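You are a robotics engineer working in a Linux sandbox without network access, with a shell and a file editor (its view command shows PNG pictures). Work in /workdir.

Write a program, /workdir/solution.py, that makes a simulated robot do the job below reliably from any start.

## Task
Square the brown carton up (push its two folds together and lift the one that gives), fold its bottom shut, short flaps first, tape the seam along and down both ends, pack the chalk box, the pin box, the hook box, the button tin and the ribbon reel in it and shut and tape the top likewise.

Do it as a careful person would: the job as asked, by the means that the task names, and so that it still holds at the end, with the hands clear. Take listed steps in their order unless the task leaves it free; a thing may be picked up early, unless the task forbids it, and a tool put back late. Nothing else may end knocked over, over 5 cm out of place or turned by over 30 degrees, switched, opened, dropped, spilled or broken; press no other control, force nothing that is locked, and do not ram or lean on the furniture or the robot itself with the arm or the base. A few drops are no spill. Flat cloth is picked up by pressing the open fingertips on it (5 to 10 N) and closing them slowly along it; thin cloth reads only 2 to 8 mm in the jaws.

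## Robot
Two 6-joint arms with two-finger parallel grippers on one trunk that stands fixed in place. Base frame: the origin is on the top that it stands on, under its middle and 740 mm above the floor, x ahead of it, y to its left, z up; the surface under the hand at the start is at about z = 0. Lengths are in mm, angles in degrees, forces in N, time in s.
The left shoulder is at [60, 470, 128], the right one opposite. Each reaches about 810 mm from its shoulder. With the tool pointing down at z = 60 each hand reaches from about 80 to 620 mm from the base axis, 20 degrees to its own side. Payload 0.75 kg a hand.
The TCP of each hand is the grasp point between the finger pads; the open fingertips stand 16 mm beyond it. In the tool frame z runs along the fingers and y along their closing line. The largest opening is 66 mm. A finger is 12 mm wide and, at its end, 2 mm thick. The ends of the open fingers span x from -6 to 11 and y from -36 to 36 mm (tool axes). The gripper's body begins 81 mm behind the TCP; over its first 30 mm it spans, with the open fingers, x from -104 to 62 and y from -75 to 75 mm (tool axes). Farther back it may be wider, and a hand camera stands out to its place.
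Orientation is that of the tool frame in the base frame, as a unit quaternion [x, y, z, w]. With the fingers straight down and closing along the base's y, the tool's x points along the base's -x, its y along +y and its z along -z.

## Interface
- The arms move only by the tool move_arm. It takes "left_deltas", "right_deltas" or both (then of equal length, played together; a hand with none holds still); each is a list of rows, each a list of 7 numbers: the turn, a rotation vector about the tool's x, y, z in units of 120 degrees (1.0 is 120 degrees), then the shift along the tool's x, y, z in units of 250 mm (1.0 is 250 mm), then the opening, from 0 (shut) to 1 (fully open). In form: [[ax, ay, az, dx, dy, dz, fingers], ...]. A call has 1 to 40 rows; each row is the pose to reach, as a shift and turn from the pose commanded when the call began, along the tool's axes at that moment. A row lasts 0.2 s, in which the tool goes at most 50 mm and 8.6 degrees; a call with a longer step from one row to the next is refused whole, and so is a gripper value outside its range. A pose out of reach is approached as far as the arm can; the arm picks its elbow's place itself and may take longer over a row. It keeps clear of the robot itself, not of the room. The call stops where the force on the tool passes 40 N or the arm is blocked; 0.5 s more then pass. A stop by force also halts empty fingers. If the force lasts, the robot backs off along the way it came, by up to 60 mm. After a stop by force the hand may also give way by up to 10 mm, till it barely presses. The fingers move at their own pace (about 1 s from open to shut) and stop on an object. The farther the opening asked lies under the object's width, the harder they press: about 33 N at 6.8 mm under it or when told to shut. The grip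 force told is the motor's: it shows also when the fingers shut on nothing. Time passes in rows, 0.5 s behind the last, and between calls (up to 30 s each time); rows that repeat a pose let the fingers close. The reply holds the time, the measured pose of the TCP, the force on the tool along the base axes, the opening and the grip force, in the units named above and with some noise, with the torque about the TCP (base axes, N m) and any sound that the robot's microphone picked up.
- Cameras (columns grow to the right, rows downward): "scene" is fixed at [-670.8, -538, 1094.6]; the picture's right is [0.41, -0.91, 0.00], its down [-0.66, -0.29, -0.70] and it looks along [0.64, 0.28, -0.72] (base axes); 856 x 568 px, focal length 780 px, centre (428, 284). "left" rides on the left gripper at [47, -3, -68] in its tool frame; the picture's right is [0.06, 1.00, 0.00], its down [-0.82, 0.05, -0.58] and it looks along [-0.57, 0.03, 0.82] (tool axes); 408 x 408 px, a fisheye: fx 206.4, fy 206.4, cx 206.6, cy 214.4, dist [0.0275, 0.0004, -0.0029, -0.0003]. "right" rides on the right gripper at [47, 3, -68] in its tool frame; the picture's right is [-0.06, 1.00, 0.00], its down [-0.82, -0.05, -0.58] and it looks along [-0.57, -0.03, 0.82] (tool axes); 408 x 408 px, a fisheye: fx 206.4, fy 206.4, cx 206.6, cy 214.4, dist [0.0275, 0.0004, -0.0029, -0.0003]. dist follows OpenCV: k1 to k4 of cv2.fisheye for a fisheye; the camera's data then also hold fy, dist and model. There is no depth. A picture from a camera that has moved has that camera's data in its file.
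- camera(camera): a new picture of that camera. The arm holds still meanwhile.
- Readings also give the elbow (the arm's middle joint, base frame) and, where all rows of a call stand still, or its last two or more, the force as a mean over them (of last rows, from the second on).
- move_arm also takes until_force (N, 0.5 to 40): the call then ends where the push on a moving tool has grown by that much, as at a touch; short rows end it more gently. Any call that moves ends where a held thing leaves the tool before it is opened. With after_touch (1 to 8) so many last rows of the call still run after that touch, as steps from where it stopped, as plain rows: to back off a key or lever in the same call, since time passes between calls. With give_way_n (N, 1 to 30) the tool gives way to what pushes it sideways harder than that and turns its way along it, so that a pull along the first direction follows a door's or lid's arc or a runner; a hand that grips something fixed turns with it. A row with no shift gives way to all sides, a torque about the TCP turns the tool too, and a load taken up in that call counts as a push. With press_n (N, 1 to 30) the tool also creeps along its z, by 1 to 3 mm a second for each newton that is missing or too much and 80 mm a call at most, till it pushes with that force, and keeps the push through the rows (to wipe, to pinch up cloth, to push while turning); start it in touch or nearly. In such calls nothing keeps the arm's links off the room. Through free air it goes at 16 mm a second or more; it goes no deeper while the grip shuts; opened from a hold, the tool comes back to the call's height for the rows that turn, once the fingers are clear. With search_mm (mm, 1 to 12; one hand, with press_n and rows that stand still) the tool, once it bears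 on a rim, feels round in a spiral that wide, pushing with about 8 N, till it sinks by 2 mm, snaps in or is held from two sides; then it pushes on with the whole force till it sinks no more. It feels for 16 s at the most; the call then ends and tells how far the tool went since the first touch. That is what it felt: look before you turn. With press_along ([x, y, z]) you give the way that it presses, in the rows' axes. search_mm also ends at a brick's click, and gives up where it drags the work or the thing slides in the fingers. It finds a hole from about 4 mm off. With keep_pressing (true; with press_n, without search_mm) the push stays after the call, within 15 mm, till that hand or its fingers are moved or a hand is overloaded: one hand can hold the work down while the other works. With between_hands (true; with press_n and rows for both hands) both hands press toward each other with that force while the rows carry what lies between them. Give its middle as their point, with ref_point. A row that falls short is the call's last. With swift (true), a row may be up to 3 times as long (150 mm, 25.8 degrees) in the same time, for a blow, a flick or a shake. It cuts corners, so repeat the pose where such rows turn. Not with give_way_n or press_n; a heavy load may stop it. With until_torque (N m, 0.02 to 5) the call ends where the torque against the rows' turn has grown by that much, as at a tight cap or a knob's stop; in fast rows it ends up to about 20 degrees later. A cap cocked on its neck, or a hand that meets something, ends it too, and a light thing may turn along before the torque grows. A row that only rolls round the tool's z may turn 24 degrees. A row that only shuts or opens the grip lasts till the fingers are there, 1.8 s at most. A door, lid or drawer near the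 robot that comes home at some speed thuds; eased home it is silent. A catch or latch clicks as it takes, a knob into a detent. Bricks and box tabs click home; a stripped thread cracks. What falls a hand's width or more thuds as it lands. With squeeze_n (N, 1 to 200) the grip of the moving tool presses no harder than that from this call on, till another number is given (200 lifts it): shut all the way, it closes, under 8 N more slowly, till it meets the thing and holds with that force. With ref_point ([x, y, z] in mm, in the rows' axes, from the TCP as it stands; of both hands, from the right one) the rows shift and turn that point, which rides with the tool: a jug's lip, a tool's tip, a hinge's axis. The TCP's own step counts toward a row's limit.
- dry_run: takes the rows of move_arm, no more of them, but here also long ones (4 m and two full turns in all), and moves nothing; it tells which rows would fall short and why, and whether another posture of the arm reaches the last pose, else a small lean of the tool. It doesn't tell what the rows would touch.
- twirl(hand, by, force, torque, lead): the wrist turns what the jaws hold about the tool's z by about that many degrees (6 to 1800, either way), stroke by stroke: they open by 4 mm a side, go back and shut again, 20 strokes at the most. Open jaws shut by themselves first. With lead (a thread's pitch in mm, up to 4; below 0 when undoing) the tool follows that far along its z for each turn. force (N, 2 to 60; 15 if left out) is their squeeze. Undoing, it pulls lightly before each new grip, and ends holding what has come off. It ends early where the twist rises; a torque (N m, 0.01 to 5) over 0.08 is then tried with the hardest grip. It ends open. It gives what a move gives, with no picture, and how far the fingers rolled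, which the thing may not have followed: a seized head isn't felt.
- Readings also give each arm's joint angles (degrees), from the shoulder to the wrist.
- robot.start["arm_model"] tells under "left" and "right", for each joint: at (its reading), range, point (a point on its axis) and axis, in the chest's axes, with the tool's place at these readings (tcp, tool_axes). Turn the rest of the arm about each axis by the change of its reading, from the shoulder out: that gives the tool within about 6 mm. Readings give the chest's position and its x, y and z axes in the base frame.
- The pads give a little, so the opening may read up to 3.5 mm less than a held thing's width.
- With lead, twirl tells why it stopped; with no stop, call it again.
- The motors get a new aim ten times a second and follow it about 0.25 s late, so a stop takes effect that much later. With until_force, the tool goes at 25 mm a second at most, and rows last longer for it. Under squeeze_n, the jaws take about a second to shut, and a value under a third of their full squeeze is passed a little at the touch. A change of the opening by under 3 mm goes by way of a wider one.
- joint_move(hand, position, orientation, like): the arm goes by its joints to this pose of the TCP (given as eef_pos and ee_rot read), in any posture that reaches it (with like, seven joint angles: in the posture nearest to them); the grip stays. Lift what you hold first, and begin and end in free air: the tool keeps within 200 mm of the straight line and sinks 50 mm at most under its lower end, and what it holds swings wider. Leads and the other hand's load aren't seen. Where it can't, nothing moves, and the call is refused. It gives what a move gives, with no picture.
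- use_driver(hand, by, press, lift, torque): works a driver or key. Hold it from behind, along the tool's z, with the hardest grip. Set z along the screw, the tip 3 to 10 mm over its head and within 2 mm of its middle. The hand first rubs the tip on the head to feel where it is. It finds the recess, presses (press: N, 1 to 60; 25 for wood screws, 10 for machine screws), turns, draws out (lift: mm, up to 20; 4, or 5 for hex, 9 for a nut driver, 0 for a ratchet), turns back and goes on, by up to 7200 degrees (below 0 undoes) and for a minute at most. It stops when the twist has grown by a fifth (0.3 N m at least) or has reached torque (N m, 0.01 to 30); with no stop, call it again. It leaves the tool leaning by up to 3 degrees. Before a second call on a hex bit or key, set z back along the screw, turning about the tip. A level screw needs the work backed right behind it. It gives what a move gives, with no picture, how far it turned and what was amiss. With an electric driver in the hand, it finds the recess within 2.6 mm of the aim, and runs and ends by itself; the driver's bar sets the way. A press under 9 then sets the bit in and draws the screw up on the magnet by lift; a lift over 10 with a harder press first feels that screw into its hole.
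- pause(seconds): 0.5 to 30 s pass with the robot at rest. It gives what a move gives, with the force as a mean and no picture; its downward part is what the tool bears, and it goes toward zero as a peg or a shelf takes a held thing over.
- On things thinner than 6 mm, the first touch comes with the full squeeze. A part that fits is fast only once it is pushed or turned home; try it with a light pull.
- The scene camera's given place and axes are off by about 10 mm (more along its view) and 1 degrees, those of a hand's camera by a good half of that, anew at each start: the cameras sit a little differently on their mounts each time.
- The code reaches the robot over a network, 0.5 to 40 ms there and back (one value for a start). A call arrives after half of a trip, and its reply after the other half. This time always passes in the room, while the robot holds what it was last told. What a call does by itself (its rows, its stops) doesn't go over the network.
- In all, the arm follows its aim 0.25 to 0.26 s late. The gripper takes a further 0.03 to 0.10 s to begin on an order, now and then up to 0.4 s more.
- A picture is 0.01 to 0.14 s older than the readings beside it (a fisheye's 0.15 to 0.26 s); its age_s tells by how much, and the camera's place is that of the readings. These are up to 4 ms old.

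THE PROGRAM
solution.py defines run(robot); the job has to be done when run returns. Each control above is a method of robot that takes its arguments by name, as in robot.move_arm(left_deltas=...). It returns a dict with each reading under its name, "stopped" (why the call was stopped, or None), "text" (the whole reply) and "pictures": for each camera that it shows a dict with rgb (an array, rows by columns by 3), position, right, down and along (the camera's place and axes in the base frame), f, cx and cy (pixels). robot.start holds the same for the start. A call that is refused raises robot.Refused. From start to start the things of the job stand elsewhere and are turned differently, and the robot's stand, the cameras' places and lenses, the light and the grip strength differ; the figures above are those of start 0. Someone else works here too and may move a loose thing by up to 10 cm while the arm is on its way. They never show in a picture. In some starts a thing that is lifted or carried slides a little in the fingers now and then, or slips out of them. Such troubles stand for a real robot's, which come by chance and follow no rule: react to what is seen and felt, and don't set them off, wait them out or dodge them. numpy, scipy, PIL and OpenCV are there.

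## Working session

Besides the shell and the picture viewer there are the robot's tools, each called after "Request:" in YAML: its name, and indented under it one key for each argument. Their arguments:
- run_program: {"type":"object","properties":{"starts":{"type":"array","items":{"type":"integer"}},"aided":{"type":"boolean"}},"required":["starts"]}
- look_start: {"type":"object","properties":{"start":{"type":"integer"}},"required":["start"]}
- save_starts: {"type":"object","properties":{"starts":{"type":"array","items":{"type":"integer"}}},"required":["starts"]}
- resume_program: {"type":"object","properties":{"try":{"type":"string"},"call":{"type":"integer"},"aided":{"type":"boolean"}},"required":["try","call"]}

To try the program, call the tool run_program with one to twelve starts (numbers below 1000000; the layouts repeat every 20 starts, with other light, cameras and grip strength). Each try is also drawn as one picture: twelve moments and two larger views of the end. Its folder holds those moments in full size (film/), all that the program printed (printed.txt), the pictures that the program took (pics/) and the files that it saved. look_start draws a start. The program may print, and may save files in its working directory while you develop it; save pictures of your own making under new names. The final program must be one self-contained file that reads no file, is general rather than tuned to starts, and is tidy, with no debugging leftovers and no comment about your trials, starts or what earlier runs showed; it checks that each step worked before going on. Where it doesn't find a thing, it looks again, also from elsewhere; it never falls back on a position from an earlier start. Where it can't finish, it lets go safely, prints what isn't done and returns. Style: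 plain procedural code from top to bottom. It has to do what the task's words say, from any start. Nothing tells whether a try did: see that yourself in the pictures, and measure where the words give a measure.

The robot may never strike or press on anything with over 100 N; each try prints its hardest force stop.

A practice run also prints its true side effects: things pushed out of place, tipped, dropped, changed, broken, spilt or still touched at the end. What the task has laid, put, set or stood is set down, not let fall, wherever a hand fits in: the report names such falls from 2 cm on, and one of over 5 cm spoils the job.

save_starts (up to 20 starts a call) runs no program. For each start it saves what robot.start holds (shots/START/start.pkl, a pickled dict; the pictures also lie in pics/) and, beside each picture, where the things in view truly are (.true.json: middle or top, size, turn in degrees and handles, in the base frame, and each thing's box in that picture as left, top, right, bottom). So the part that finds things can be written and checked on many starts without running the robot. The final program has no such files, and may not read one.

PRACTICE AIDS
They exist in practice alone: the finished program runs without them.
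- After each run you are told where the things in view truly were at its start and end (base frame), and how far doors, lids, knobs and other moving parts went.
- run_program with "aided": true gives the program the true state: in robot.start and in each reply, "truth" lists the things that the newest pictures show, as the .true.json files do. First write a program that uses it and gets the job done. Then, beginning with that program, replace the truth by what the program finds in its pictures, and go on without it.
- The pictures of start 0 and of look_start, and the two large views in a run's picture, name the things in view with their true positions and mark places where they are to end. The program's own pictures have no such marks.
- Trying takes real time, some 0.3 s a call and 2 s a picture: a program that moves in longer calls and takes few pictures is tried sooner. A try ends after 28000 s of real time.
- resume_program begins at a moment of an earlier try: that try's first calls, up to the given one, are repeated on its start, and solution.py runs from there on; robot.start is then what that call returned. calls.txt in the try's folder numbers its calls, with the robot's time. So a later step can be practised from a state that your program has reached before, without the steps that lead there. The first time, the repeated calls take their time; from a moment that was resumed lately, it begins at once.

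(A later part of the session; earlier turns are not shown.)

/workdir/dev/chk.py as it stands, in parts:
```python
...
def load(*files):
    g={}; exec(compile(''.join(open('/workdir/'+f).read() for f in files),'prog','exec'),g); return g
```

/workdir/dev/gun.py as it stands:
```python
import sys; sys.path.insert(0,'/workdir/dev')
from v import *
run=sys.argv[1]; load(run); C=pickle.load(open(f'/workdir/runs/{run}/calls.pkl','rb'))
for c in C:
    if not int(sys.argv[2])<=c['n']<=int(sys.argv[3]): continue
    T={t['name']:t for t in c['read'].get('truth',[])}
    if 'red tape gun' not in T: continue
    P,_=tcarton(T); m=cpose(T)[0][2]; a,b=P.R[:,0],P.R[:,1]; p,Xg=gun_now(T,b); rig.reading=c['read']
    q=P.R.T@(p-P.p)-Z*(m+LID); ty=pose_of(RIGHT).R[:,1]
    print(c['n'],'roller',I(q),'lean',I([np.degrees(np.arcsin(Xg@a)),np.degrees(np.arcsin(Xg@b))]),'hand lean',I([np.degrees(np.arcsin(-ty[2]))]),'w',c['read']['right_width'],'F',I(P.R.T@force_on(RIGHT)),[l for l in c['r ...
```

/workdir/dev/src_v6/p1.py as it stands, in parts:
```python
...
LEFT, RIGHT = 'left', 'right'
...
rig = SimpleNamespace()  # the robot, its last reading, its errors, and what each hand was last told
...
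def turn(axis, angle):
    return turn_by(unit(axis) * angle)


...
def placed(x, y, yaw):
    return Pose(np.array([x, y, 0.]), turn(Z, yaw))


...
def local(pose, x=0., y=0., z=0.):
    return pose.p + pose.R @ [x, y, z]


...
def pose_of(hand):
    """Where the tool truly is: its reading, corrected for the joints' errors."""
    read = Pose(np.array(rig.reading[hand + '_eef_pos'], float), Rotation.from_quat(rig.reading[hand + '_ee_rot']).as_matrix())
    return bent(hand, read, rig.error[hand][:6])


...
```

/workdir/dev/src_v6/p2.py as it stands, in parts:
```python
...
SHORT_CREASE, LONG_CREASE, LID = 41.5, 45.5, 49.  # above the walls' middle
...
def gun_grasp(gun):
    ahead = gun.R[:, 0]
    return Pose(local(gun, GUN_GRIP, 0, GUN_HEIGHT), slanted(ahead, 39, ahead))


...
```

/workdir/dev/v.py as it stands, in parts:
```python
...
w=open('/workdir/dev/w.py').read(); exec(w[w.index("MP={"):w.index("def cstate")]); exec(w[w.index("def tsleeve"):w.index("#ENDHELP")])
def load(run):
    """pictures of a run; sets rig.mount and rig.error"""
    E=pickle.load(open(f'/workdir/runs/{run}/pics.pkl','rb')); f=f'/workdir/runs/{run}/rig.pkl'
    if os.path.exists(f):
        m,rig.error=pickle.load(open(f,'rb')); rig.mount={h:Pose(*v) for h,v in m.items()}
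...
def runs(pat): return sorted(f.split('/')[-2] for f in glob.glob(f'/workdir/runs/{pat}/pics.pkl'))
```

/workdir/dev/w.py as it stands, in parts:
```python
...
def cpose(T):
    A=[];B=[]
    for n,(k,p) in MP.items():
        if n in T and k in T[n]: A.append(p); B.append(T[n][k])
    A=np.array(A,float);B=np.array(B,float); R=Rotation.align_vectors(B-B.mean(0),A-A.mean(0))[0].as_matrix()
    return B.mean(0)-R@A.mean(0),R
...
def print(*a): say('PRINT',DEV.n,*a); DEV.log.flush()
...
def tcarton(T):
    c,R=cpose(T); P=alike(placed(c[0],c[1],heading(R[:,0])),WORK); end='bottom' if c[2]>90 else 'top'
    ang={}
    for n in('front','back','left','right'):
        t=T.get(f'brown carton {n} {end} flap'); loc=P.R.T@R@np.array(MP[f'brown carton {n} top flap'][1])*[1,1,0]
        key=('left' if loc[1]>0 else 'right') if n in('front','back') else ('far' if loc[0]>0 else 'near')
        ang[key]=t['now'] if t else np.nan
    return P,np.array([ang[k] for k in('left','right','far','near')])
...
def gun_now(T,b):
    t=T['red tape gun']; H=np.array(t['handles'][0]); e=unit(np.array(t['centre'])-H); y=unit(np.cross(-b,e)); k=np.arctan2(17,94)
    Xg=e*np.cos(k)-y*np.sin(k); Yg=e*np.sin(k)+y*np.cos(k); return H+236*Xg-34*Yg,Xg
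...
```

```bash
cd /workdir && export OMP_NUM_THREADS=1 && python3 dev/gun.py 067_start107 242 286 | cut -c1-150; echo; python3 dev/gun.py 067_start107 590 629 | cut -c1-150
```

```text
242 roller 147.0  -2.7 -51.9 lean  15.0  -2.0 hand lean  14.7 w 21.7 F  -3.7  -2.7  -5.6 []
244 roller 131.3  -1.4 -52.3 lean  10.8  -2.2 hand lean  10.9 w 21.7 F  -3.4  -2.3  -5.6 []
245 roller 125.7  -6.1 -49.6 lean   9.2  -1.7 hand lean   8.1 w 21.7 F   0.6  -0.5  -5.8 []
246 roller 126.4  -5.4 -57.4 lean  10.3  -1.9 hand lean   7.1 w 22.0 F  10.5   2.2  -2.0 ['heard: rip']
247 roller 125.6  -1.2 -51.0 lean  12.3  -1.9 hand lean   8.7 w 21.9 F   7.8   1.3  -5.2 []
248 roller 125.2   3.1 -33.5 lean  15.8  -2.2 hand lean  12.5 w 21.9 F   8.6   2.9  -2.0 ['heard: rip']
249 roller 124.9   3.5 -18.0 lean  23.6  -2.3 hand lean  20.4 w 21.9 F   7.5   3.9  -1.0 ['heard: rip']
250 roller 122.2  13.4   0.5 lean  31.3  -0.9 hand lean  27.7 w 21.9 F   4.5   3.5  -0.4 []
251 roller 118.8  10.9   5.6 lean  30.8  -1.4 hand lean  27.4 w 21.9 F   2.5   0.8  -3.6 []
252 roller  89.4  12.3   9.8 lean  22.6  -0.8 hand lean  21.7 w 21.7 F  -3.1  -1.6  -4.1 []
253 roller  89.6  15.1   9.3 lean  18.7   1.3 hand lean  17.6 w 21.7 F  -2.4  -1.9   5.0 ['heard: rip']
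254 roller  90.2  12.7   9.1 lean  16.9   1.8 hand lean  15.7 w 21.7 F   0.2   0.7  12.7 []
255 roller  82.8  10.2   8.6 lean  21.4   1.9 hand lean  15.3 w 22.4 F   4.0   2.9  19.8 ['heard: rip']
256 roller  63.3   4.4   8.4 lean  24.9   1.6 hand lean  16.6 w 23.6 F   3.7   0.2  18.6 ['heard: rip']
257 roller  63.0   9.2   8.8 lean  25.2   1.1 hand lean  16.1 w 23.8 F   3.4   1.6  17.9 []
258 roller  63.0   9.2   8.8 lean  25.2   1.1 hand lean  16.1 w 23.8 F   2.8   1.1  18.5 []
259 roller  64.6   9.6   8.7 lean  25.7  -0.9 hand lean  15.8 w 24.2 F   2.2  -0.3  17.3 []
261 roller  25.5   6.8  10.1 lean  39.1  -3.0 hand lean  26.8 w 25.1 F   3.4   1.7   9.9 ['heard: rip, rip']
262 roller -29.6   9.0   8.7 lean  52.6  -3.8 hand lean  40.8 w 25.2 F   1.5   1.7   4.2 ['heard: rip, rip']
263 roller -67.0   3.6  10.4 lean  62.7  -4.8 hand lean  51.8 w 24.8 F   1.0  -0.7   1.3 ['heard: rip']
264 roller -88.3   2.2  10.2 lean  66.5  -5.2 hand lean  58.1 w 23.9 F   0.8  -0.0  -0.2 []
265 roller -104.1   0.8   9.3 lean  67.0  -5.2 hand lean  59.4 w 23.5 F   1.5  -2.0  -2.1 []
266 roller -139.3  -5.6 -15.3 lean  57.7  -7.4 hand lean  57.4 w 21.6 F   1.7  -2.0  -6.0 ['heard: rip']
267 roller -139.4  -1.1 -34.7 lean  57.2  -6.7 hand lean  57.1 w 21.6 F   0.3  -0.4  -2.4 []
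269 roller -125.1  23.7 -31.9 lean  57.6  -1.4 hand lean  57.0 w 21.6 F  -1.8   2.9  -4.4 []
270 roller -124.3  26.8 -32.5 lean  54.9   0.3 hand lean  55.1 w 21.6 F  -4.5   1.6  -4.1 []
271 roller -123.6  24.4 -32.7 lean  51.4   0.9 hand lean  53.4 w 22.2 F  -5.5   3.4  -2.9 []
272 roller -125.5  23.1 -37.8 lean  48.2   0.6 hand lean  52.9 w 22.5 F  -7.5   1.9  -5.1 []
273 roller -126.0  19.7 -44.1 lean  47.6   0.6 hand lean  53.4 w 23.0 F  -6.3   3.1  -2.8 []
274 roller -125.7  17.9 -52.9 lean  47.3   0.8 hand lean  53.5 w 23.1 F  -6.8   3.1  -3.5 []
275 roller -125.2  14.4 -58.2 lean  47.3   0.2 hand lean  53.7 w 22.8 F  -6.2   1.4  -3.6 []
276 roller -124.5  14.5 -61.9 lean  47.3   0.8 hand lean  53.5 w 22.8 F  -5.8   0.6  -1.3 []
277 roller -124.8  13.5 -68.9 lean  47.3   0.8 hand lean  53.5 w 22.8 F  -5.2   0.3  -2.6 []
278 roller -125.5   9.4 -75.4 lean  43.6  -0.5 hand lean  50.2 w 22.8 F  -4.6   0.3  -6.5 []
279 roller -127.3  11.9 -70.5 lean  40.5  -0.6 hand lean  46.9 w 22.8 F  -5.8   0.7  -4.1 []
280 roller -129.9  16.6 -67.5 lean  36.7   0.0 hand lean  42.9 w 22.8 F  -6.6   0.3  -3.5 []
281 roller -134.0  18.5 -65.2 lean  32.0   0.4 hand lean  38.1 w 22.8 F  -6.6   0.6  -1.6 []
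282 roller -137.3  18.5 -61.9 lean  27.6   0.1 hand lean  33.9 w 22.8 F  -8.2  -0.5  -0.6 []
283 roller -141.8  19.2 -58.7 lean  22.9   0.5 hand lean  29.5 w 22.8 F  -6.9   1.7   1.0 []
284 roller -139.4  17.5 -52.0 lean  19.3   0.7 hand lean  25.6 w 23.2 F  -6.9  -0.6  -0.2 ['heard: snap']
285 roller -150.9  -1.8 -55.1 lean  26.8   0.2 hand lean  29.0 w 22.1 F   0.0   2.0  -4.3 []
286 roller -152.0 -68.0  32.9 lean  26.8   0.2 hand lean  29.0 w 22.1 F   0.3   1.1  -5.7 []

590 roller 145.6  -6.3 -49.9 lean  14.8  -2.4 hand lean  15.0 w 21.8 F  -2.8  -2.0  -4.8 []
592 roller 131.0  -0.2 -52.3 lean  11.0  -2.1 hand lean  11.1 w 21.8 F  -3.6  -2.6  -4.9 []
593 roller 126.4  -4.5 -48.5 lean   9.5  -1.8 hand lean   8.0 w 21.8 F  -0.5  -2.0  -5.2 []
594 roller 127.1  -3.3 -56.3 lean  11.0  -2.1 hand lean   7.5 w 22.0 F   9.9   2.8  -3.6 ['heard: rip, snap, rip']
595 roller 126.3  -2.0 -47.8 lean  12.6  -2.5 hand lean   8.8 w 21.9 F   8.0   0.9  -5.9 ['heard: snap, rip']
596 roller 125.8   2.6 -31.2 lean  16.3  -2.1 hand lean  12.6 w 21.9 F   8.8   2.9  -2.9 ['heard: rip']
597 roller 126.6   5.4 -16.7 lean  24.7  -2.0 hand lean  20.9 w 21.9 F   8.0   2.6  -3.8 ['heard: rip']
598 roller 119.5  13.8   2.9 lean  31.6  -1.0 hand lean  28.0 w 21.9 F   4.7   3.2   0.0 []
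599 roller 116.6   9.1   5.0 lean  31.0  -1.5 hand lean  27.9 w 21.9 F   3.1   1.6  -4.1 []
600 roller  90.3  13.4  10.2 lean  23.0  -0.6 hand lean  21.6 w 21.9 F  -2.2  -2.4  -3.8 []
601 roller  88.3  16.2   9.0 lean  18.2   0.5 hand lean  17.7 w 21.9 F  -2.5  -2.6   5.2 ['heard: rip']
602 roller  89.8  13.3   8.4 lean  15.8   0.5 hand lean  14.9 w 21.9 F  -1.8  -1.5  14.3 []
603 roller  82.2  11.6   8.8 lean  19.3   1.5 hand lean  15.1 w 22.4 F   3.5   1.8  18.9 []
604 roller  67.6   9.1   8.9 lean  25.2   2.0 hand lean  17.3 w 23.1 F   3.3   2.0  17.6 ['heard: rip']
605 roller  65.7   7.6   8.1 lean  24.6   1.5 hand lean  17.1 w 23.2 F   2.7   1.1  17.9 []
606 roller  65.7   7.6   8.1 lean  24.6   1.5 hand lean  17.1 w 23.2 F   3.0   1.0  18.2 []
607 roller  66.6   6.9   8.7 lean  25.1   1.3 hand lean  17.1 w 23.2 F   3.6   1.9  17.5 []
609 roller   4.9  10.2   8.5 lean  29.9   2.3 hand lean  20.5 w 24.2 F   4.0   2.0  16.5 ['heard: rip, rip']
610 roller -39.4   7.8   9.6 lean  48.3   1.8 hand lean  35.3 w 25.6 F   1.0   3.0  10.0 ['heard: rip, rip, rip']
611 roller -66.1   2.8  10.6 lean  61.3   0.3 hand lean  48.2 w 25.6 F   1.5   0.0   5.1 []
612 roller -86.7   0.6  10.7 lean  66.3  -0.0 hand lean  53.2 w 25.6 F   0.9   0.7   2.8 []
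613 roller -102.0  -3.1  10.1 lean  67.0  -0.7 hand lean  53.9 w 25.6 F   2.3  -0.7   1.0 []
614 roller -164.0  -6.2 -42.6 lean  46.4  -1.1 hand lean  49.7 w 22.0 F   0.8  -2.1  -4.2 ['heard: snap']
615 roller -159.9  -1.1 -48.5 lean  49.1  -1.4 hand lean  50.3 w 21.5 F  -3.5  -1.4   2.4 []
617 roller -125.4   4.9 -24.5 lean  56.3  -0.5 hand lean  57.9 w 21.5 F  -1.5  -0.3  -2.7 []
618 roller -125.9   9.0 -29.8 lean  54.2   0.3 hand lean  56.8 w 21.9 F  -6.6   3.9  -4.9 ['heard: rip']
619 roller -124.8   7.6 -28.8 lean  51.5   0.1 hand lean  55.5 w 22.2 F  -5.6   2.6  -4.8 []
620 roller -124.4   3.9 -30.7 lean  48.6  -0.8 hand lean  55.0 w 23.2 F  -8.1   2.6  -3.2 []
621 roller -124.9   0.5 -38.0 lean  48.1  -0.8 hand lean  55.7 w 23.2 F  -7.1   2.8  -4.2 []
622 roller -125.1   1.2 -41.7 lean  47.9  -0.1 hand lean  55.5 w 23.2 F  -6.7   0.8  -2.4 []
623 roller -124.5  -0.1 -46.7 lean  47.9  -0.1 hand lean  55.4 w 23.2 F  -6.2   0.1  -1.5 ['heard: rip']
624 roller -125.8  -3.7 -56.2 lean  47.3  -0.6 hand lean  55.3 w 23.2 F  -5.8   0.6  -1.8 ['heard: snap, rip']
625 roller -125.1  -5.2 -63.4 lean  47.6  -0.7 hand lean  55.3 w 23.2 F  -6.0   0.4  -1.9 ['heard: rip']
626 roller -124.7  -8.2 -69.6 lean  43.6  -1.9 hand lean  51.4 w 23.2 F  -6.1   0.1  -6.2 []
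627 roller -126.0  -3.5 -67.5 lean  40.6  -1.4 hand lean  48.3 w 23.2 F  -7.3  -0.2  -5.5 ['heard: snap']
628 roller -149.7 -22.8 -55.3 lean  45.3  -1.6 hand lean  51.3 w 22.9 F   1.5  -0.3  -5.8 []
629 roller -148.5 -88.8  34.0 lean  45.8  -1.6 hand lean  51.2 w 22.5 F   0.4   0.4  -6.6 []
```

```bash
cd /workdir && export OMP_NUM_THREADS=1 && python3 dev/gun.py 067_start110 288 307 | cut -c1-150; echo; python3 dev/gun.py 067_start115 667 686 | cut -c1-150; echo; python3 dev/gun.py 067_start101 321 364 | cut -c1-150;  echo; python3 dev/gun.py 067_start108 302 326 | cut -c1-150
```

```text
288 roller -34.2   2.0  10.6 lean  51.1  -4.0 hand lean  40.1 w 24.6 F   0.9   2.7   5.1 ['heard: rip, rip, rip']
289 roller -73.5  -1.6   9.5 lean  61.0  -4.4 hand lean  51.1 w 24.6 F   1.3   0.6   1.7 ['heard: rip']
290 roller -91.5  -1.1  10.6 lean  65.8  -4.7 hand lean  57.7 w 23.8 F   0.8   0.7  -0.1 []
291 roller -106.0  -0.8   9.8 lean  66.6  -4.2 hand lean  59.0 w 23.5 F   2.1  -2.1  -0.9 ['heard: rip']
292 roller -142.7  -2.2 -16.3 lean  56.4  -4.6 hand lean  57.5 w 21.9 F   1.6  -1.8  -4.9 []
293 roller -143.4   0.8 -35.1 lean  55.8  -4.6 hand lean  56.7 w 21.9 F  -0.7   0.1  -2.0 []
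295 roller -125.5  21.2 -28.3 lean  56.7  -1.6 hand lean  57.3 w 21.9 F  -2.7   2.6  -4.2 []
296 roller -126.2  25.6 -26.0 lean  54.3   0.4 hand lean  55.9 w 22.0 F  -5.0   3.3  -4.6 []
297 roller -124.8  24.6 -24.6 lean  51.7   1.3 hand lean  54.6 w 21.9 F  -6.1   1.6  -3.2 []
298 roller -125.6  23.3 -25.7 lean  48.7   1.7 hand lean  53.6 w 22.5 F  -6.9   4.0  -4.2 []
299 roller -123.8  17.4 -36.0 lean  48.7   1.1 hand lean  54.2 w 22.4 F  -8.3   3.5  -2.5 []
300 roller -124.7  16.2 -42.4 lean  48.1   1.1 hand lean  54.2 w 22.5 F  -8.1   0.7  -2.2 []
301 roller -124.2  16.3 -47.1 lean  48.2   1.7 hand lean  54.1 w 22.5 F  -7.5   0.3  -1.9 ['heard: snap, rip']
302 roller -123.8  13.2 -53.2 lean  47.8   1.3 hand lean  54.0 w 23.3 F  -5.9  -0.1  -2.5 []
303 roller -123.8  13.2 -61.2 lean  47.8   1.3 hand lean  54.1 w 23.3 F  -7.0  -0.6  -2.2 []
304 roller -124.6  12.1 -69.8 lean  43.7   0.6 hand lean  50.4 w 23.2 F  -5.2   0.9  -6.0 []
305 roller -125.2  14.2 -66.9 lean  40.6   0.5 hand lean  47.1 w 23.2 F  -6.4  -0.4  -6.2 ['heard: snap']
306 roller -153.9  -6.5 -60.2 lean  43.5  -0.6 hand lean  49.7 w 23.0 F   0.4  -0.5  -7.2 []
307 roller -157.1 -73.2  33.6 lean  43.8  -0.7 hand lean  50.2 w 23.0 F   0.4   0.6  -5.3 []

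667 roller  -3.2  17.5   8.6 lean  27.4   1.1 hand lean  19.3 w 24.1 F   2.8   0.3  17.5 ['heard: rip, rip']
668 roller -43.2  18.4   9.1 lean  45.1  -0.0 hand lean  35.3 w 25.3 F   1.5   2.2  10.6 ['heard: rip, rip']
669 roller -71.1  12.7   9.6 lean  58.8  -1.3 hand lean  48.5 w 25.4 F   1.7   0.6   7.0 ['heard: rip, rip']
670 roller -88.4   9.9   9.4 lean  63.8  -2.4 hand lean  53.8 w 25.4 F   0.7  -1.0   3.4 ['heard: rip']
671 roller -111.2  11.7   7.5 lean  63.9  -1.7 hand lean  53.7 w 25.4 F   0.3  -2.5   1.1 []
672 roller -159.9  -3.0 -31.0 lean  48.3  -6.0 hand lean  51.1 w 22.0 F   1.7  -3.0  -5.1 []
673 roller -161.0   2.4 -51.2 lean  47.5  -5.9 hand lean  50.8 w 22.0 F  -1.3  -0.0  -2.2 []
675 roller -124.4  19.2 -25.8 lean  56.8  -2.1 hand lean  59.6 w 22.0 F  -4.1   3.1  -4.4 []
676 roller -123.2  20.4 -23.5 lean  55.3  -1.3 hand lean  58.5 w 22.3 F  -5.4   3.2  -3.9 []
677 roller -123.1  20.8 -26.7 lean  51.5  -1.0 hand lean  57.8 w 23.3 F  -5.7   4.3  -4.1 []
678 roller -125.8  18.3 -27.3 lean  48.8  -1.2 hand lean  56.7 w 23.8 F  -7.3   3.0  -3.7 []
679 roller -125.3  13.6 -34.5 lean  48.7  -1.7 hand lean  57.2 w 24.4 F  -8.1   3.3  -4.0 []
680 roller -125.9  11.4 -39.9 lean  48.2  -1.8 hand lean  56.9 w 24.4 F  -7.7   1.8  -3.0 []
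681 roller -125.6   9.1 -43.9 lean  48.2  -1.8 hand lean  56.7 w 24.5 F  -8.7   0.9  -2.3 []
682 roller -126.7   7.8 -52.1 lean  47.3  -1.8 hand lean  56.7 w 24.5 F  -8.1   0.2  -2.0 []
683 roller -127.1   5.5 -61.3 lean  47.2  -2.3 hand lean  56.8 w 24.5 F  -7.3  -0.0  -1.9 []
684 roller -126.6   0.5 -66.4 lean  43.9  -3.5 hand lean  53.3 w 24.5 F  -6.9   2.0  -6.8 ['heard: snap, rip, snap']
685 roller -155.2 -17.1 -52.6 lean  47.6  -4.2 hand lean  56.6 w 24.5 F   0.7  -2.4  -4.2 []
686 roller -158.6 -86.9  34.0 lean  47.6  -5.5 hand lean  57.1 w 24.4 F   0.4   1.6  -5.4 []

321 roller  -3.6 -229.3 137.2 lean  28.6  -1.2 hand lean  28.5 w 21.8 F   2.3   0.2  -1.0 []
322 roller  -3.7 -228.5 137.3 lean  28.6  -1.2 hand lean  28.5 w 21.8 F   2.3  -0.1  -1.7 []
323 roller  -3.7 -228.5 137.3 lean  28.6  -1.2 hand lean  28.5 w 21.8 F   1.0   0.6  -1.5 []
324 roller  -2.5 -228.6 138.0 lean  29.1  -1.3 hand lean  28.5 w 21.8 F   0.9   0.3  -1.6 []
325 roller 144.8  -5.4 -50.1 lean  14.2  -2.8 hand lean  14.5 w 21.8 F  -4.6  -3.7  -5.5 []
327 roller 133.1  -1.0 -50.2 lean  10.9  -2.5 hand lean  10.9 w 21.8 F  -3.8  -2.8  -5.4 []
328 roller 126.8  -3.2 -47.6 lean   9.0  -1.5 hand lean   7.9 w 21.8 F  -1.5  -2.5  -6.8 ['heard: rip']
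329 roller 126.9  -0.7 -52.5 lean  10.3  -1.8 hand lean   7.5 w 21.8 F   9.2   3.0  -1.1 []
330 roller 126.4   2.0 -49.0 lean  12.1  -2.2 hand lean   8.6 w 22.1 F   7.4   1.1  -5.6 []
331 roller 125.1  11.2 -30.6 lean  15.7  -1.3 hand lean  12.3 w 22.1 F   5.2   1.2  -4.9 ['heard: rip']
332 roller 126.1  12.5 -13.4 lean  24.2  -1.4 hand lean  20.6 w 22.1 F   8.4   3.5  -2.0 ['heard: rip']
333 roller 116.2  23.6   5.2 lean  30.5  -0.3 hand lean  27.6 w 22.1 F   4.2   3.5  -0.2 []
334 roller 112.2  21.8   7.1 lean  29.8   0.5 hand lean  27.4 w 22.0 F   1.1   1.5  -4.2 []
335 roller  89.0  19.8   9.6 lean  22.4   0.9 hand lean  21.3 w 21.5 F  -3.8  -2.7  -6.7 []
336 roller  88.9  18.1   8.8 lean  17.9   2.0 hand lean  17.1 w 21.5 F  -2.2  -2.6   4.6 []
337 roller  88.7  17.6   9.6 lean  15.7   3.0 hand lean  14.8 w 21.5 F  -1.7  -1.6  12.8 []
338 roller  87.3  18.8   9.6 lean  20.7   4.4 hand lean  15.3 w 22.6 F   4.2   2.5  17.6 []
339 roller  58.5  22.2   9.4 lean  23.1   5.6 hand lean  16.7 w 23.1 F   4.7   3.7  18.1 []
340 roller  56.0  20.5   8.8 lean  22.9   4.4 hand lean  16.1 w 23.2 F   2.7   3.1  18.3 []
341 roller  56.0  20.5   8.8 lean  22.9   4.4 hand lean  16.1 w 23.2 F   2.7   2.6  18.7 []
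342 roller  57.0  22.4   9.3 lean  23.4   4.3 hand lean  16.1 w 23.2 F   3.4   2.1  17.5 []
344 roller  -0.3  15.0   9.0 lean  28.9   2.4 hand lean  20.8 w 23.6 F   2.9   2.2  18.1 ['heard: snap, rip']
345 roller -40.8  14.5   9.5 lean  46.4   0.6 hand lean  36.5 w 24.1 F   2.8   2.3  10.8 ['heard: rip, rip, rip']
346 roller -69.9  12.3   9.6 lean  58.8  -0.3 hand lean  48.7 w 24.1 F   0.9   0.1   6.9 ['heard: rip']
347 roller -88.0  13.9  10.6 lean  64.5  -0.8 hand lean  54.1 w 24.1 F   1.2  -0.3   4.6 ['heard: rip']
348 roller -102.3  11.0  10.5 lean  65.6  -1.4 hand lean  55.3 w 24.1 F   2.1  -2.9   0.5 ['heard: rip']
349 roller -158.4   7.3 -37.1 lean  48.8  -2.2 hand lean  50.4 w 21.9 F   2.1  -2.0  -5.3 []
350 roller -159.9  11.7 -56.3 lean  48.0  -2.1 hand lean  50.0 w 21.8 F  -0.4  -0.3  -2.2 []
352 roller -125.3  16.3 -24.1 lean  57.0  -1.4 hand lean  58.5 w 21.8 F  -0.5  -0.8  -2.7 []
353 roller -125.1  20.8 -27.3 lean  56.0  -1.3 hand lean  57.8 w 21.9 F  -6.1   2.6  -3.1 []
354 roller -125.1  21.5 -27.3 lean  52.4  -0.4 hand lean  56.9 w 22.7 F  -8.4   3.0  -2.5 []
355 roller -124.9  23.5 -27.0 lean  50.4   1.1 hand lean  55.6 w 22.7 F  -8.8   2.5  -4.7 []
356 roller -124.3  19.6 -34.7 lean  50.8   0.4 hand lean  56.0 w 22.7 F -10.5   4.2  -2.3 []
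357 roller -125.2  17.4 -43.2 lean  50.3   0.1 hand lean  55.9 w 22.7 F  -8.3   3.4  -1.4 ['heard: rip']
358 roller -125.6  16.1 -48.2 lean  50.3  -0.0 hand lean  55.9 w 22.7 F  -8.2   1.6  -3.4 []
359 roller -124.9  14.8 -52.2 lean  50.3  -0.0 hand lean  55.6 w 22.7 F  -8.4   0.3  -1.0 []
360 roller -125.1  14.2 -60.0 lean  50.0   0.2 hand lean  55.6 w 22.7 F  -8.5   0.1  -2.3 []
361 roller -124.7  14.6 -67.7 lean  46.8  -0.1 hand lean  52.0 w 22.7 F  -7.2  -0.2  -6.7 []
362 roller -125.0  14.9 -67.6 lean  42.8  -0.6 hand lean  48.2 w 22.7 F  -7.2   0.6  -6.8 ['heard: snap']
363 roller -145.0  -3.2 -49.5 lean  48.0  -0.9 hand lean  51.9 w 22.4 F   1.0  -2.7  -5.1 []
364 roller -151.2 -66.4  39.9 lean  48.5  -0.9 hand lean  52.6 w 22.4 F  -0.0  -0.1  -5.5 []

302 roller  51.0   2.6   8.4 lean  18.8   1.4 hand lean  15.0 w 22.4 F   4.9   1.9  16.8 ['heard: rip']
303 roller  49.0   2.9   8.2 lean  18.5   0.3 hand lean  14.5 w 22.3 F   3.6   0.9  17.3 []
304 roller  49.0   2.9   8.2 lean  18.5   0.3 hand lean  14.5 w 22.3 F   2.1   1.2  17.9 []
305 roller  49.0   2.9   8.2 lean  18.5   0.3 hand lean  14.5 w 22.3 F   2.8   1.0  18.8 []
307 roller   3.7   7.7   8.6 lean  29.5   1.7 hand lean  21.4 w 23.6 F   4.4   1.0  13.0 ['heard: rip']
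308 roller -41.5   8.5   9.1 lean  45.1   1.4 hand lean  37.3 w 23.5 F   2.9   0.6   7.5 ['heard: rip, rip, rip']
309 roller -72.4   3.4   9.4 lean  56.9  -0.1 hand lean  49.2 w 23.5 F   1.5   0.5   4.3 ['heard: rip']
310 roller -91.1   1.7   9.0 lean  62.0  -0.5 hand lean  54.7 w 23.5 F   1.3   1.0   2.6 ['heard: rip']
311 roller -105.3  -0.1   8.9 lean  63.2  -0.5 hand lean  55.7 w 23.5 F   2.0  -1.9  -1.0 ['heard: rip']
312 roller -150.4  -6.1 -25.6 lean  50.1  -2.3 hand lean  52.6 w 22.2 F   1.8  -2.0  -5.7 []
313 roller -152.5  -0.5 -44.1 lean  48.8  -1.6 hand lean  51.7 w 22.2 F   0.3   0.7  -2.3 []
315 roller -124.7  13.0 -23.3 lean  55.4   0.7 hand lean  57.9 w 22.2 F  -2.0   2.7  -3.4 []
316 roller -124.9  15.9 -22.9 lean  52.8   2.1 hand lean  56.1 w 22.0 F  -5.8   2.3  -4.2 ['heard: rip']
317 roller -124.2  12.0 -22.2 lean  49.5   1.8 hand lean  55.1 w 22.3 F  -6.6   2.8  -3.3 []
318 roller -125.2   9.0 -26.6 lean  46.0   1.6 hand lean  54.4 w 23.6 F  -7.3   3.1  -3.8 []
319 roller -125.4   6.1 -35.4 lean  45.6   1.9 hand lean  54.6 w 23.2 F  -8.1   4.3  -2.2 []
320 roller -124.9   4.9 -41.4 lean  45.6   1.9 hand lean  54.6 w 23.6 F  -7.9   1.4  -3.5 []
321 roller -126.1   1.3 -46.9 lean  45.1   1.3 hand lean  54.3 w 23.6 F  -6.4   0.9  -2.1 ['heard: rip']
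322 roller -124.5   2.7 -52.4 lean  45.6   1.9 hand lean  54.4 w 23.7 F  -7.2   0.0  -1.4 []
323 roller -124.5   2.7 -60.4 lean  45.6   1.9 hand lean  54.6 w 23.7 F  -6.8  -0.9  -1.3 []
324 roller -124.9   0.2 -68.5 lean  42.4   1.1 hand lean  51.3 w 23.7 F  -7.0   1.7  -8.0 ['heard: snap']
325 roller -146.2 -23.8 -50.9 lean  47.8  -0.8 hand lean  55.1 w 23.3 F   0.3  -1.9  -4.9 []
326 roller -148.6 -89.8  35.7 lean  47.3  -0.8 hand lean  55.3 w 23.2 F   1.0   1.2  -6.3 []
```

```bash
cd /workdir && export OMP_NUM_THREADS=1 && python3 - <<'E'
import pickle
C=pickle.load(open('runs/067_start115/calls.pkl','rb'))
c=[c for c in C if c['n']==680][0]
for t in c['read']['truth']:
    if 'gun' in t['name'] or 'tape' in t['name'] or 'leaf' in t['name']: print(t)
print([t['name'] for t in c['read']['truth']])
print(c['read']['text'])
E
grep -h 'grip m' runs/067_start115/log.txt runs/067_start107/log.txt runs/067_start110/log.txt runs/067_start101/log.txt
```

```text
{'name': 'red tape gun', 'centre': [11.0, -67.0, 189.0], 'size': [307.0, 125.0, 58.0], 'yaw': 15.0, 'tilt': 94, 'foot_top_z': [39.0, 340.0], 'handles': [[-68.0, -87.0, 239.0]]}
{'name': 'carton leaflet', 'centre': [436.0, -271.0, 133.0], 'size': [420.0, 193.0, 265.0], 'yaw': -81.0, 'tilt': 0, 'foot_top_z': [0.0, 265.0]}
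['brown carton', 'brown carton front top flap', 'red tape gun', 'brown carton left top flap', 'brown carton back top flap', 'brown carton right top flap', 'brown carton left wall', 'brown carton back wall', 'trimmings board', 'purple shorts', 'carton leaflet', 'green t-shirt']
time_s: 1283.3
left_eef_pos: [173.8, 41.4, 117.3]
left_ee_rot: [0.702, 0.558, -0.358, 0.26]
left_contact_force: [-2.7, 8.8, 27.1]
left_ft_torque: [0.03, 0.22, -0.14]
left_width: 31.1
left_grip_force: 2.0
left_joint angles: [60.5, 4.0, 0.0, 123.9, 76.5, 35.3, -102.5]
left_elbow: [102.3, 399.0, 424.0]
right_eef_pos: [-34.8, -75.8, 205.7]
right_ee_rot: [0.753, -0.376, 0.004, -0.54]
right_contact_force: [-7.9, -0.4, -3.0]
right_ft_torque: [-0.32, 1.24, 0.0]
right_width: 24.4
right_grip_force: 23.0
right_joint angles: [127.3, -5.8, 0.0, 124.5, -77.9, 57.0, 45.5]
right_elbow: [43.1, -447.3, 430.9]
right joints allow a turn about the tool's z of: [130.0, -210.0]
chest position: [-0.1, 0.0, 128.0]
chest axes: [[1.0, 0.0, 0.0002], [0.0, 1.0, 0.0], [-0.0002, 0.0, 1.0]]
>>   257 grip m0.81 val 5,0 roller 133,35,128 err -6,-4,-1 roller err -6,-5,1
>>   261 grip m0.67 val 16,3 roller 110,34,149 err 1,-5,0 roller err -1,-5,0
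>>   263 grip m0.72 val 15,3 roller 111,34,148 err 3,-5,-1 roller err 2,-7,0
>>   280 grip m0.50 val 14,4 roller 116,16,146 err 2,-4,1 roller err 0,-5,1
>>   288 grip m0.73 val 15,3 roller 112,39,148 err -1,-2,1 roller err -1,-4,1
>>   642 grip m0.80 val 5,1 roller 133,36,127 err -6,-4,0 roller err -6,-6,1
>>   646 grip m0.69 val 15,5 roller 112,34,145 err 1,-5,1 roller err -1,-6,1
>>   648 grip m0.70 val 15,5 roller 113,34,145 err 2,-5,-1 roller err 1,-6,0
>>   666 grip m0.71 val 12,5 roller 121,15,142 err 2,-5,1 roller err 0,-6,1
>>   674 grip m0.67 val 8,3 roller 127,44,132 err -1,-1,1 roller err -1,-4,1
>>   237 grip m0.80 val 0,1 roller 143,34,116 err -9,-2,1 roller err -10,-4,2
>>   241 grip m0.78 val 1,0 roller 141,35,118 err -3,-5,3 roller err -4,-6,3
>>   243 grip m0.77 val 1,0 roller 141,34,117 err 1,-5,3 roller err -1,-6,4
>>   260 grip m0.49 val -2,-5 roller 147,4,116 err 1,-1,2 roller err -1,-2,2
>>   268 grip m0.77 val -6,-1 roller 154,34,101 err -1,0,3 roller err -3,-3,2
>>   585 grip m0.80 val 2,2 roller 140,34,118 err -8,-2,0 roller err -10,-4,1
>>   589 grip m0.77 val 2,1 roller 138,34,119 err -3,-4,2 roller err -5,-4,3
>>   591 grip m0.74 val 2,1 roller 138,35,119 err 1,-4,3 roller err 0,-4,4
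>>   608 grip m0.73 val 2,0 roller 140,10,120 err 0,-2,4 roller err -1,-2,4
>>   616 grip m0.77 val 0,2 roller 144,39,113 err -2,0,3 roller err -4,-1,3
>>   263 grip m0.67 val 3,3 roller 139,34,120 err 1,0,1 roller err 1,-2,2
>>   267 grip m0.72 val 3,2 roller 137,33,121 err 1,2,2 roller err 0,1,2
>>   269 grip m0.68 val 3,2 roller 137,33,121 err 2,2,0 roller err 1,1,1
>>   286 grip m0.48 val 0,-1 roller 144,7,118 err 3,4,-1 roller err 2,3,-1
>>   294 grip m0.60 val -1,3 roller 146,36,109 err 0,1,-2 roller err 0,-1,-2
>>   621 grip m0.70 val 0,1 roller 142,35,115 err 1,0,1 roller err 1,0,2
>>   625 grip m0.67 val 1,0 roller 141,35,116 err 1,2,1 roller err 0,2,2
>>   627 grip m0.73 val 0,0 roller 141,35,116 err 3,3,1 roller err 4,2,1
>>   644 grip m0.56 val -2,-2 roller 148,13,113 err 3,3,-1 roller err 4,0,0
>>   652 grip m0.70 val -2,0 roller 147,38,109 err 2,2,-2 roller err 1,0,-1
>>   316 grip m0.83 val 2,2 roller 138,34,118 err 9,-1,1 roller err 9,-1,2
>>   320 grip m0.81 val 3,2 roller 137,36,121 err 11,-1,2 roller err 9,-1,2
>>   326 grip m0.83 val 3,2 roller 137,35,120 err 11,0,2 roller err 10,1,3
>>   343 grip m0.84 val 5,2 roller 134,13,127 err 11,-1,3 roller err 10,-2,3
>>   351 grip m0.82 val 5,3 roller 132,42,124 err 8,-1,4 roller err 7,-1,3
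>>   730 grip m0.82 val 2,1 roller 138,34,120 err 10,-1,1 roller err 10,-1,1
>>   734 grip m0.83 val 3,1 roller 136,36,122 err 11,-1,2 roller err 9,-3,2
>>   736 grip m0.81 val 3,1 roller 137,36,122 err 10,0,3 roller err 10,-1,3
>>   753 grip m0.85 val 2,0 roller 141,12,121 err 11,0,2 roller err 8,-1,3
>>   761 grip m0.84 val -1,2 roller 144,40,111 err 8,-1,3 roller err 5,-2,1
```

```bash
cd /workdir && export OMP_NUM_THREADS=1 && cat > dev/gun2.py <<'E'
"""per taping: roller (true along/height, estimated & true lateral), axis skew, sounds"""
import sys,re; sys.path.insert(0,'/workdir/dev')
from v import *
part=sys.argv[2]
for run in runs(sys.argv[1]):
    load(run); C=pickle.load(open(f'/workdir/runs/{run}/calls.pkl','rb')); log=open(f'/workdir/runs/{run}/log.txt').read()
    grips=[(int(m[0]),[float(x) for x in m[1].split(',')],np.array([float(x) for x in m[2].split(',')])) for m in re.findall(r'>> +(\d+) grip m\S+ val (\S+) roller (\S+)',log)]
    out=[]; last=0; allT={}
    for c in C:
        T={t['name']:t for t in c['read'].get('truth',[])}; allT.update(T)
        if 'tape_seam' not in c['label'] or 'red tape gun' not in T: continue
        try: P,_=tcarton(T); m=cpose(T)[0][2]
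        except Exception: continue
        a,b=P.R[:,0],P.R[:,1]; p,Xg=gun_now(T,b); rig.reading=c['read']; q=P.R.T@(p-P.p)-Z*(m+LID)
        g=[g for g in grips if g[0]<=c['n']][-1]; tool=pose_of(RIGHT); e=P.R.T@(local(tool,*g[2])-P.p)-Z*(m+LID)
        gr=gun_grasp(placed(0,0,0)); axis=P.R.T@tool.R@gr.R.T@turn(Y,g[1][0])@Z
        if c['n']>last+30: out.append(f'\n{run[9:]}@{c["n"]}:')
        last=c['n']; snd=''.join(w[0].upper() for w in re.findall(r'rip|snap',' '.join(l for l in c['read']['text'].split('\n') if 'heard' in l)))
        if part=='near' and -131<q[0]<-118 and -64<q[2]<0: out.append(f"z{q[2]:.0f} b{q[1]:.0f}/{e[1]:.0f} k{np.degrees(axis[0]):.0f}{snd}|")
        if part=='far' and q[0]>-112 and abs(q[1])<40 and q[0]<131: out.append(f"{q[0]:.0f},{q[2]:.0f} b{q[1]:.0f}/{e[1]:.0f} k{np.degrees(axis[0 if q[2]<0 else 2]):.0f}{snd}|")
    print(''.join(out),end='')
print()
E
python3 dev/gun2.py '067_*' near
```

```text
101@321:z-24 b16/11 k-2|z-27 b21/18 k-1|z-27 b22/18 k-1|z-27 b24/17 k-1|z-35 b20/14 k-0|z-43 b17/11 k-1R|z-48 b16/12 k-1|z-52 b15/12 k-1|z-60 b14/11 k-1|
101@735:z-22 b14/9 k-1|z-27 b14/12 k-0|z-27 b14/14 k-0|z-29 b12/13 k-0|z-35 b10/11 k-0R|z-40 b9/10 k-0|z-47 b8/9 k-0R|z-55 b8/9 k-0SR|z-62 b7/9 k-0R|
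103@290:z-31 b27/26 k0|z-27 b24/27 k1|z-27 b22/27 k1|z-28 b20/24 k1|z-40 b15/19 k1|z-48 b12/16 k1R|z-52 b8/16 k1|z-58 b10/17 k1|z-64 b6/13 k0S|
104@284:z-23 b17/15 k-0|z-27 b20/17 k0|z-29 b20/17 k0|z-30 b17/16 k0|z-38 b10/12 k0R|z-44 b9/12 k0R|z-51 b10/11 k1|z-56 b7/10 k0|
104@676:z-27 b13/11 k-2|z-24 b16/15 k-2|z-24 b19/17 k-1|z-25 b17/16 k-1|z-31 b15/13 k-1|z-37 b13/13 k-1|z-43 b13/11 k-0R|z-51 b13/11 k-1SR|z-60 b11/10 k-1R|
105@314:z-24 b16/18 k-2|z-29 b22/23 k-1|z-29 b19/21 k-1|z-29 b17/20 k-1|z-40 b14/16 k-0|z-47 b9/13 k-1R|z-52 b6/13 k-1|z-59 b5/12 k-1|
106@346:z-20 b14/12 k1|z-22 b18/17 k2|z-21 b16/18 k2|z-24 b16/16 k2|z-33 b11/12 k2R|z-38 b10/12 k2|z-44 b8/10 k2R|z-52 b5/10 k1|z-57 b8/11 k2|
107@242:z-32 b24/20 k-1|z-33 b27/23 k-1|z-33 b24/21 k-0|z-38 b23/20 k-0|z-44 b20/17 k0|z-53 b18/15 k-0|z-58 b14/14 k0|z-62 b14/15 k0|
107@590:z-25 b5/3 k-1|z-30 b9/6 k-0R|z-29 b8/7 k-0|z-31 b4/8 k0|z-38 b0/5 k1|z-42 b1/5 k1|z-47 b-0/5 k1R|z-56 b-4/2 k1SR|z-63 b-5/1 k1R|
108@282:z-23 b13/8 k0|z-23 b16/11 k1R|z-22 b12/10 k1|z-27 b9/8 k1|z-35 b6/4 k1|z-41 b5/2 k1|z-47 b1/2 k1R|z-52 b3/2 k1|z-60 b3/2 k1|
108@690:z-25 b4/1 k0|z-25 b4/3 k1|z-24 b5/5 k1R|z-25 b2/5 k1|z-32 b-4/2 k1|z-37 b-5/1 k1|z-45 b-6/0 k1R|z-52 b-6/-0 k1SR|z-61 b-6/-2 k1R|
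110@268:z-28 b21/21 k-1|z-26 b26/23 k0|z-25 b25/23 k0|z-26 b23/22 k1|z-36 b17/16 k1|z-42 b16/15 k1|z-47 b16/15 k1SR|z-53 b13/14 k1|z-61 b13/14 k1|
110@626:z-21 b4/3 k0|z-23 b7/6 k1|z-23 b8/7 k1R|z-27 b2/6 k1|z-32 b-0/5 k1|z-36 b-0/5 k1|z-44 b-1/3 k1R|z-52 b-2/2 k1SR|z-59 b-1/3 k2R|
115@262:z-32 b3/-3 k-1|z-33 b9/4 k-1R|z-32 b10/7 k-1|z-29 b10/8 k-0|z-37 b8/4 k0|z-46 b5/1 k-0R|z-52 b1/1 k-0|z-60 b0/-0 k-0|z-62 b-3/-4 k-1|z-60 b-3/-4 k-0S|
115@647:z-26 b19/16 k-3|z-24 b20/17 k-3|z-27 b21/18 k-2|z-27 b18/20 k-2|z-35 b14/17 k-1|z-40 b11/16 k-1|z-44 b9/15 k-1|z-52 b8/14 k-2|z-61 b6/13 k-2|
117@289:z-19 b8/12 k-0|z-23 b15/17 k0|z-25 b17/18 k1R|z-24 b15/19 k1|z-32 b10/15 k1|z-40 b7/13 k1|z-45 b9/13 k1R|z-50 b8/14 k1|z-56 b7/13 k1|z-63 b7/10 k0S|
117@666:z-24 b13/13 k-2|z-23 b16/16 k-1|z-25 b18/18 k-1|z-27 b18/19 k-1|z-34 b11/15 k-1R|z-40 b6/14 k-1|z-44 b7/14 k-1R|z-52 b4/12 k-1SR|z-60 b4/12 k-1R|
119@285:z-26 b20/17 k-2|z-26 b21/20 k-1|z-25 b22/20 k-1|z-26 b20/19 k-1|z-35 b17/15 k-1|z-42 b16/14 k-1R|z-48 b15/14 k-0|z-55 b14/13 k-1|z-62 b14/13 k-1|
```

```bash
cd /workdir && export OMP_NUM_THREADS=1 && python3 dev/gun2.py '067_*' far | sed 's/ k-\?[0-9]*//g'
```

```text
101@321:127,-48 b-3/-9R|127,-52 b-1/-8|126,-49 b2/-7|125,-31 b11/2R|126,-13 b13/2R|116,5 b24/12|112,7 b22/8|89,10 b20/7|89,9 b18/8|89,10 b18/10|87,10 b19/8|59,9 b22/7|56,9 b20/9|56,9 b20/9|57,9 b22/11|-0,9 b15/9SR|-41,10 b15/9RRR|-70,10 b12/7R|-88,11 b14/8R|-102,10 b11/5R|
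101@735:129,-49 b4/-2|126,-47 b-3/-10|125,-49 b-2/-10R|128,-45 b-2/-8|125,-27 b7/-3R|127,-11 b10/0R|120,4 b17/7|114,9 b16/6|86,9 b16/6|87,9 b16/10R|89,9 b15/13|81,9 b13/9|66,9 b9/3R|65,9 b10/4|65,9 b10/4|65,9 b8/6|0,9 b14/9RR|-42,10 b12/7RR|-70,10 b7/3RR|-89,9 b7/4R|-111,8 b8/2|
103@290:126,-49 b-5/-3|126,-56 b-6/-3R|126,-49 b-5/-3|126,-33 b2/3R|127,-17 b2/5R|124,0 b8/11|118,6 b5/9|92,10 b7/13|92,8 b6/12R|93,8 b9/16|85,8 b2/13R|63,8 b-1/7R|63,9 b1/13|63,9 b1/13|63,9 b2/18|5,8 b5/22RR|-39,9 b6/21RRR|-71,9 b1/16R|-89,10 b-2/15|
104@284:126,-48 b-1/-4|125,-56 b-1/-5|126,-48 b3/-2R|125,-33 b5/0|125,-17 b9/4|122,0 b15/9|121,4 b10/6|117,10 b13/7|97,13 b15/9|95,9 b13/10R|95,8 b14/13|79,9 b9/9R|61,8 b9/8R|62,8 b7/9|62,8 b7/9|62,9 b11/13|5,9 b16/14RR|-35,9 b15/14RR|-66,9 b13/12RR|-85,10 b11/10R|-101,9 b7/6R|
104@676:131,-47 b-0/-3|127,-45 b-2/-7|126,-49 b-4/-9R|125,-44 b-3/-9|127,-25 b2/-3R|125,-10 b5/-2R|117,4 b13/8|113,9 b9/2|89,12 b12/7|88,9 b12/9R|89,9 b12/12|76,9 b8/9|54,8 b7/6R|53,8 b8/7|53,8 b8/7|54,9 b7/10|6,8 b12/10R|-42,9 b14/11RRR|-70,9 b8/7R|-89,10 b9/7R|-105,10 b7/6R|
105@314:124,-48 b-3/-4|124,-55 b-3/-5R|126,-49 b1/-3|124,-30 b7/2R|126,-16 b6/3R|119,1 b15/11|118,5 b15/7|112,13 b13/8|96,12 b14/10|94,9 b13/12R|95,9 b13/13|85,9 b10/12R|67,8 b7/8R|65,8 b6/10|65,8 b6/10|66,8 b7/12|6,9 b10/12RR|-32,9 b9/11RR|-67,10 b6/10RR|-86,10 b7/11R|-103,10 b5/8R|
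106@346:127,-48 b-3/-2R|126,-53 b-2/-3|125,-49 b1/-2|126,-31 b4/4R|126,-15 b8/6R|119,2 b15/13|120,6 b11/8|111,12 b13/10|89,14 b12/12|88,9 b14/13R|89,9 b12/16|74,9 b7/12|53,8 b5/9RR|53,9 b3/10|53,9 b3/10|53,9 b5/15|-0,9 b16/16R|-40,9 b17/16RRR|-71,11 b13/12R|-91,10 b8/9R|-105,10 b8/7R|
107@242:126,-50 b-6/-13|126,-57 b-5/-14R|126,-51 b-1/-12|125,-33 b3/-6R|125,-18 b4/-6R|122,0 b13/2|119,6 b11/-1|89,10 b12/4|90,9 b15/6R|90,9 b13/7|83,9 b10/6R|63,8 b4/0R|63,9 b9/7|63,9 b9/7|65,9 b10/12|26,10 b7/6RR|-30,9 b9/9RR|-67,10 b4/7R|-88,10 b2/7|-104,9 b1/6|
107@590:131,-52 b-0/-5|126,-49 b-5/-11|127,-56 b-3/-11RSR|126,-48 b-2/-9SR|126,-31 b3/-6R|127,-17 b5/-3R|120,3 b14/5|117,5 b9/-0|90,10 b13/6|88,9 b16/9R|90,8 b13/12|82,9 b12/9|68,9 b9/3R|66,8 b8/4|66,8 b8/4|67,9 b7/3|5,8 b10/6RR|-39,10 b8/2RRR|-66,11 b3/-0|-87,11 b1/-3|-102,10 b-3/-5|
108@282:126,-45 b-5/-7|127,-49 b-3/-6R|126,-41 b-2/-3R|126,-25 b1/-2|128,-10 b4/1R|120,4 b8/7|116,8 b4/3|92,12 b8/7|92,9 b8/7R|94,9 b9/11|74,9 b5/8R|51,8 b3/7R|49,8 b3/10|49,8 b3/10|49,8 b3/10|4,9 b8/9R|-42,9 b8/8RRR|-72,9 b3/4R|-91,9 b2/4R|-105,9 b-0/-1R|
108@690:127,-44 b-6/-6|125,-45 b-4/-7R|126,-38 b-2/-4R|126,-23 b-1/-2R|125,-7 b2/1|113,8 b12/11|105,10 b9/6|85,12 b6/6|87,9 b8/9R|88,9 b9/12|73,9 b4/9R|42,9 b4/9R|44,9 b3/9|44,9 b3/9|41,9 b4/9|6,9 b6/5RR|-41,10 b4/2RRR|-74,8 b-1/-2RR|-90,9 b-3/-3R|-108,8 b-5/-6|
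110@268:129,-48 b-1/-2|126,-47 b-4/-9|125,-54 b-3/-8R|125,-46 b1/-6|124,-30 b5/-1R|127,-13 b7/0R|123,3 b14/8|118,8 b10/4|86,10 b13/9|87,9 b15/10|88,9 b14/12|76,9 b8/8R|57,9 b3/3R|56,9 b4/6|58,8 b4/6|59,9 b6/12|20,9 b6/5RR|-34,11 b2/6RRR|-74,10 b-2/4R|-92,11 b-1/4|-106,10 b-1/2R|
110@626:130,-48 b-1/-2|126,-46 b-5/-8|126,-51 b-5/-9RSR|127,-47 b-3/-8SR|127,-27 b3/-1|125,-12 b4/2R|119,4 b14/8|105,9 b11/7|86,9 b11/7|86,9 b14/11R|88,9 b13/15|74,9 b9/10R|57,9 b6/7|59,9 b4/8R|57,8 b4/8|57,8 b4/8|4,8 b8/7R|-45,9 b9/6RRR|-74,10 b4/0RR|-92,9 b0/-1R|
115@262:125,-44 b-9/-15|126,-44 b-5/-12R|125,-43 b-4/-11|127,-26 b-2/-7R|127,-11 b3/-6R|121,4 b7/1|114,9 b7/-0|87,12 b3/-1|86,9 b4/1R|87,9 b5/4|83,9 b3/1|56,9 b2/-2R|55,9 b2/-2|55,9 b2/-2|55,9 b2/-1|10,9 b1/-8RR|-34,9 b2/-7RR|-66,9 b3/-7RR|-87,10 b-0/-8R|-101,10 b-3/-12R|
115@647:128,-47 b1/-6|125,-45 b-3/-12R|126,-50 b-3/-9SR|128,-43 b-1/-7SR|126,-27 b3/-4|125,-10 b5/-3R|120,6 b12/5|116,9 b9/3|100,9 b11/4|84,10 b11/3|84,9 b12/6R|83,9 b11/11|82,9 b12/8|56,9 b6/1R|56,9 b5/5|56,9 b5/5|56,9 b6/8|-3,9 b17/14RR|-43,9 b18/14RR|-71,10 b13/8RR|-88,9 b10/7R|-111,7 b12/9|
117@289:125,-47 b-6/-3R|126,-51 b-4/-2|126,-48 b-1/-0|125,-31 b5/6R|126,-14 b8/9|120,3 b14/15|118,7 b9/10|85,11 b9/13|88,9 b7/12R|88,9 b5/15|83,9 b6/12|59,9 b2/8R|58,9 b3/11|58,9 b3/11|59,8 b4/13|-4,8 b17/16RR|-45,9 b16/15RR|-72,10 b12/12R|-90,11 b12/11R|-105,12 b11/9R|
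117@666:129,-47 b-3/-1|125,-44 b-8/-7R|126,-46 b-5/-5|125,-44 b-4/-5|126,-24 b2/2R|128,-9 b3/3R|116,7 b10/11|102,10 b8/9|84,11 b7/8|82,9 b7/11R|84,9 b9/16|80,9 b6/12|57,9 b4/7R|56,9 b4/6|56,9 b4/6|57,9 b2/10R|-2,8 b13/15RR|-44,10 b14/12RR|-72,9 b8/8R|-90,9 b8/7RR|-106,10 b6/6|
119@285:131,-48 b1/-3|126,-47 b-4/-8|125,-55 b-6/-12R|126,-49 b-1/-7|126,-31 b6/-0R|126,-16 b8/1R|119,3 b15/9|118,7 b11/4|105,10 b13/6|90,10 b11/4|89,9 b13/8R|89,9 b13/10|74,9 b7/6|55,8 b7/4R|55,8 b6/6|55,8 b6/6|56,9 b8/13|-4,9 b17/16RR|-45,9 b17/15RR|-71,10 b16/13R|-90,10 b14/13R|-105,11 b10/9R|
```

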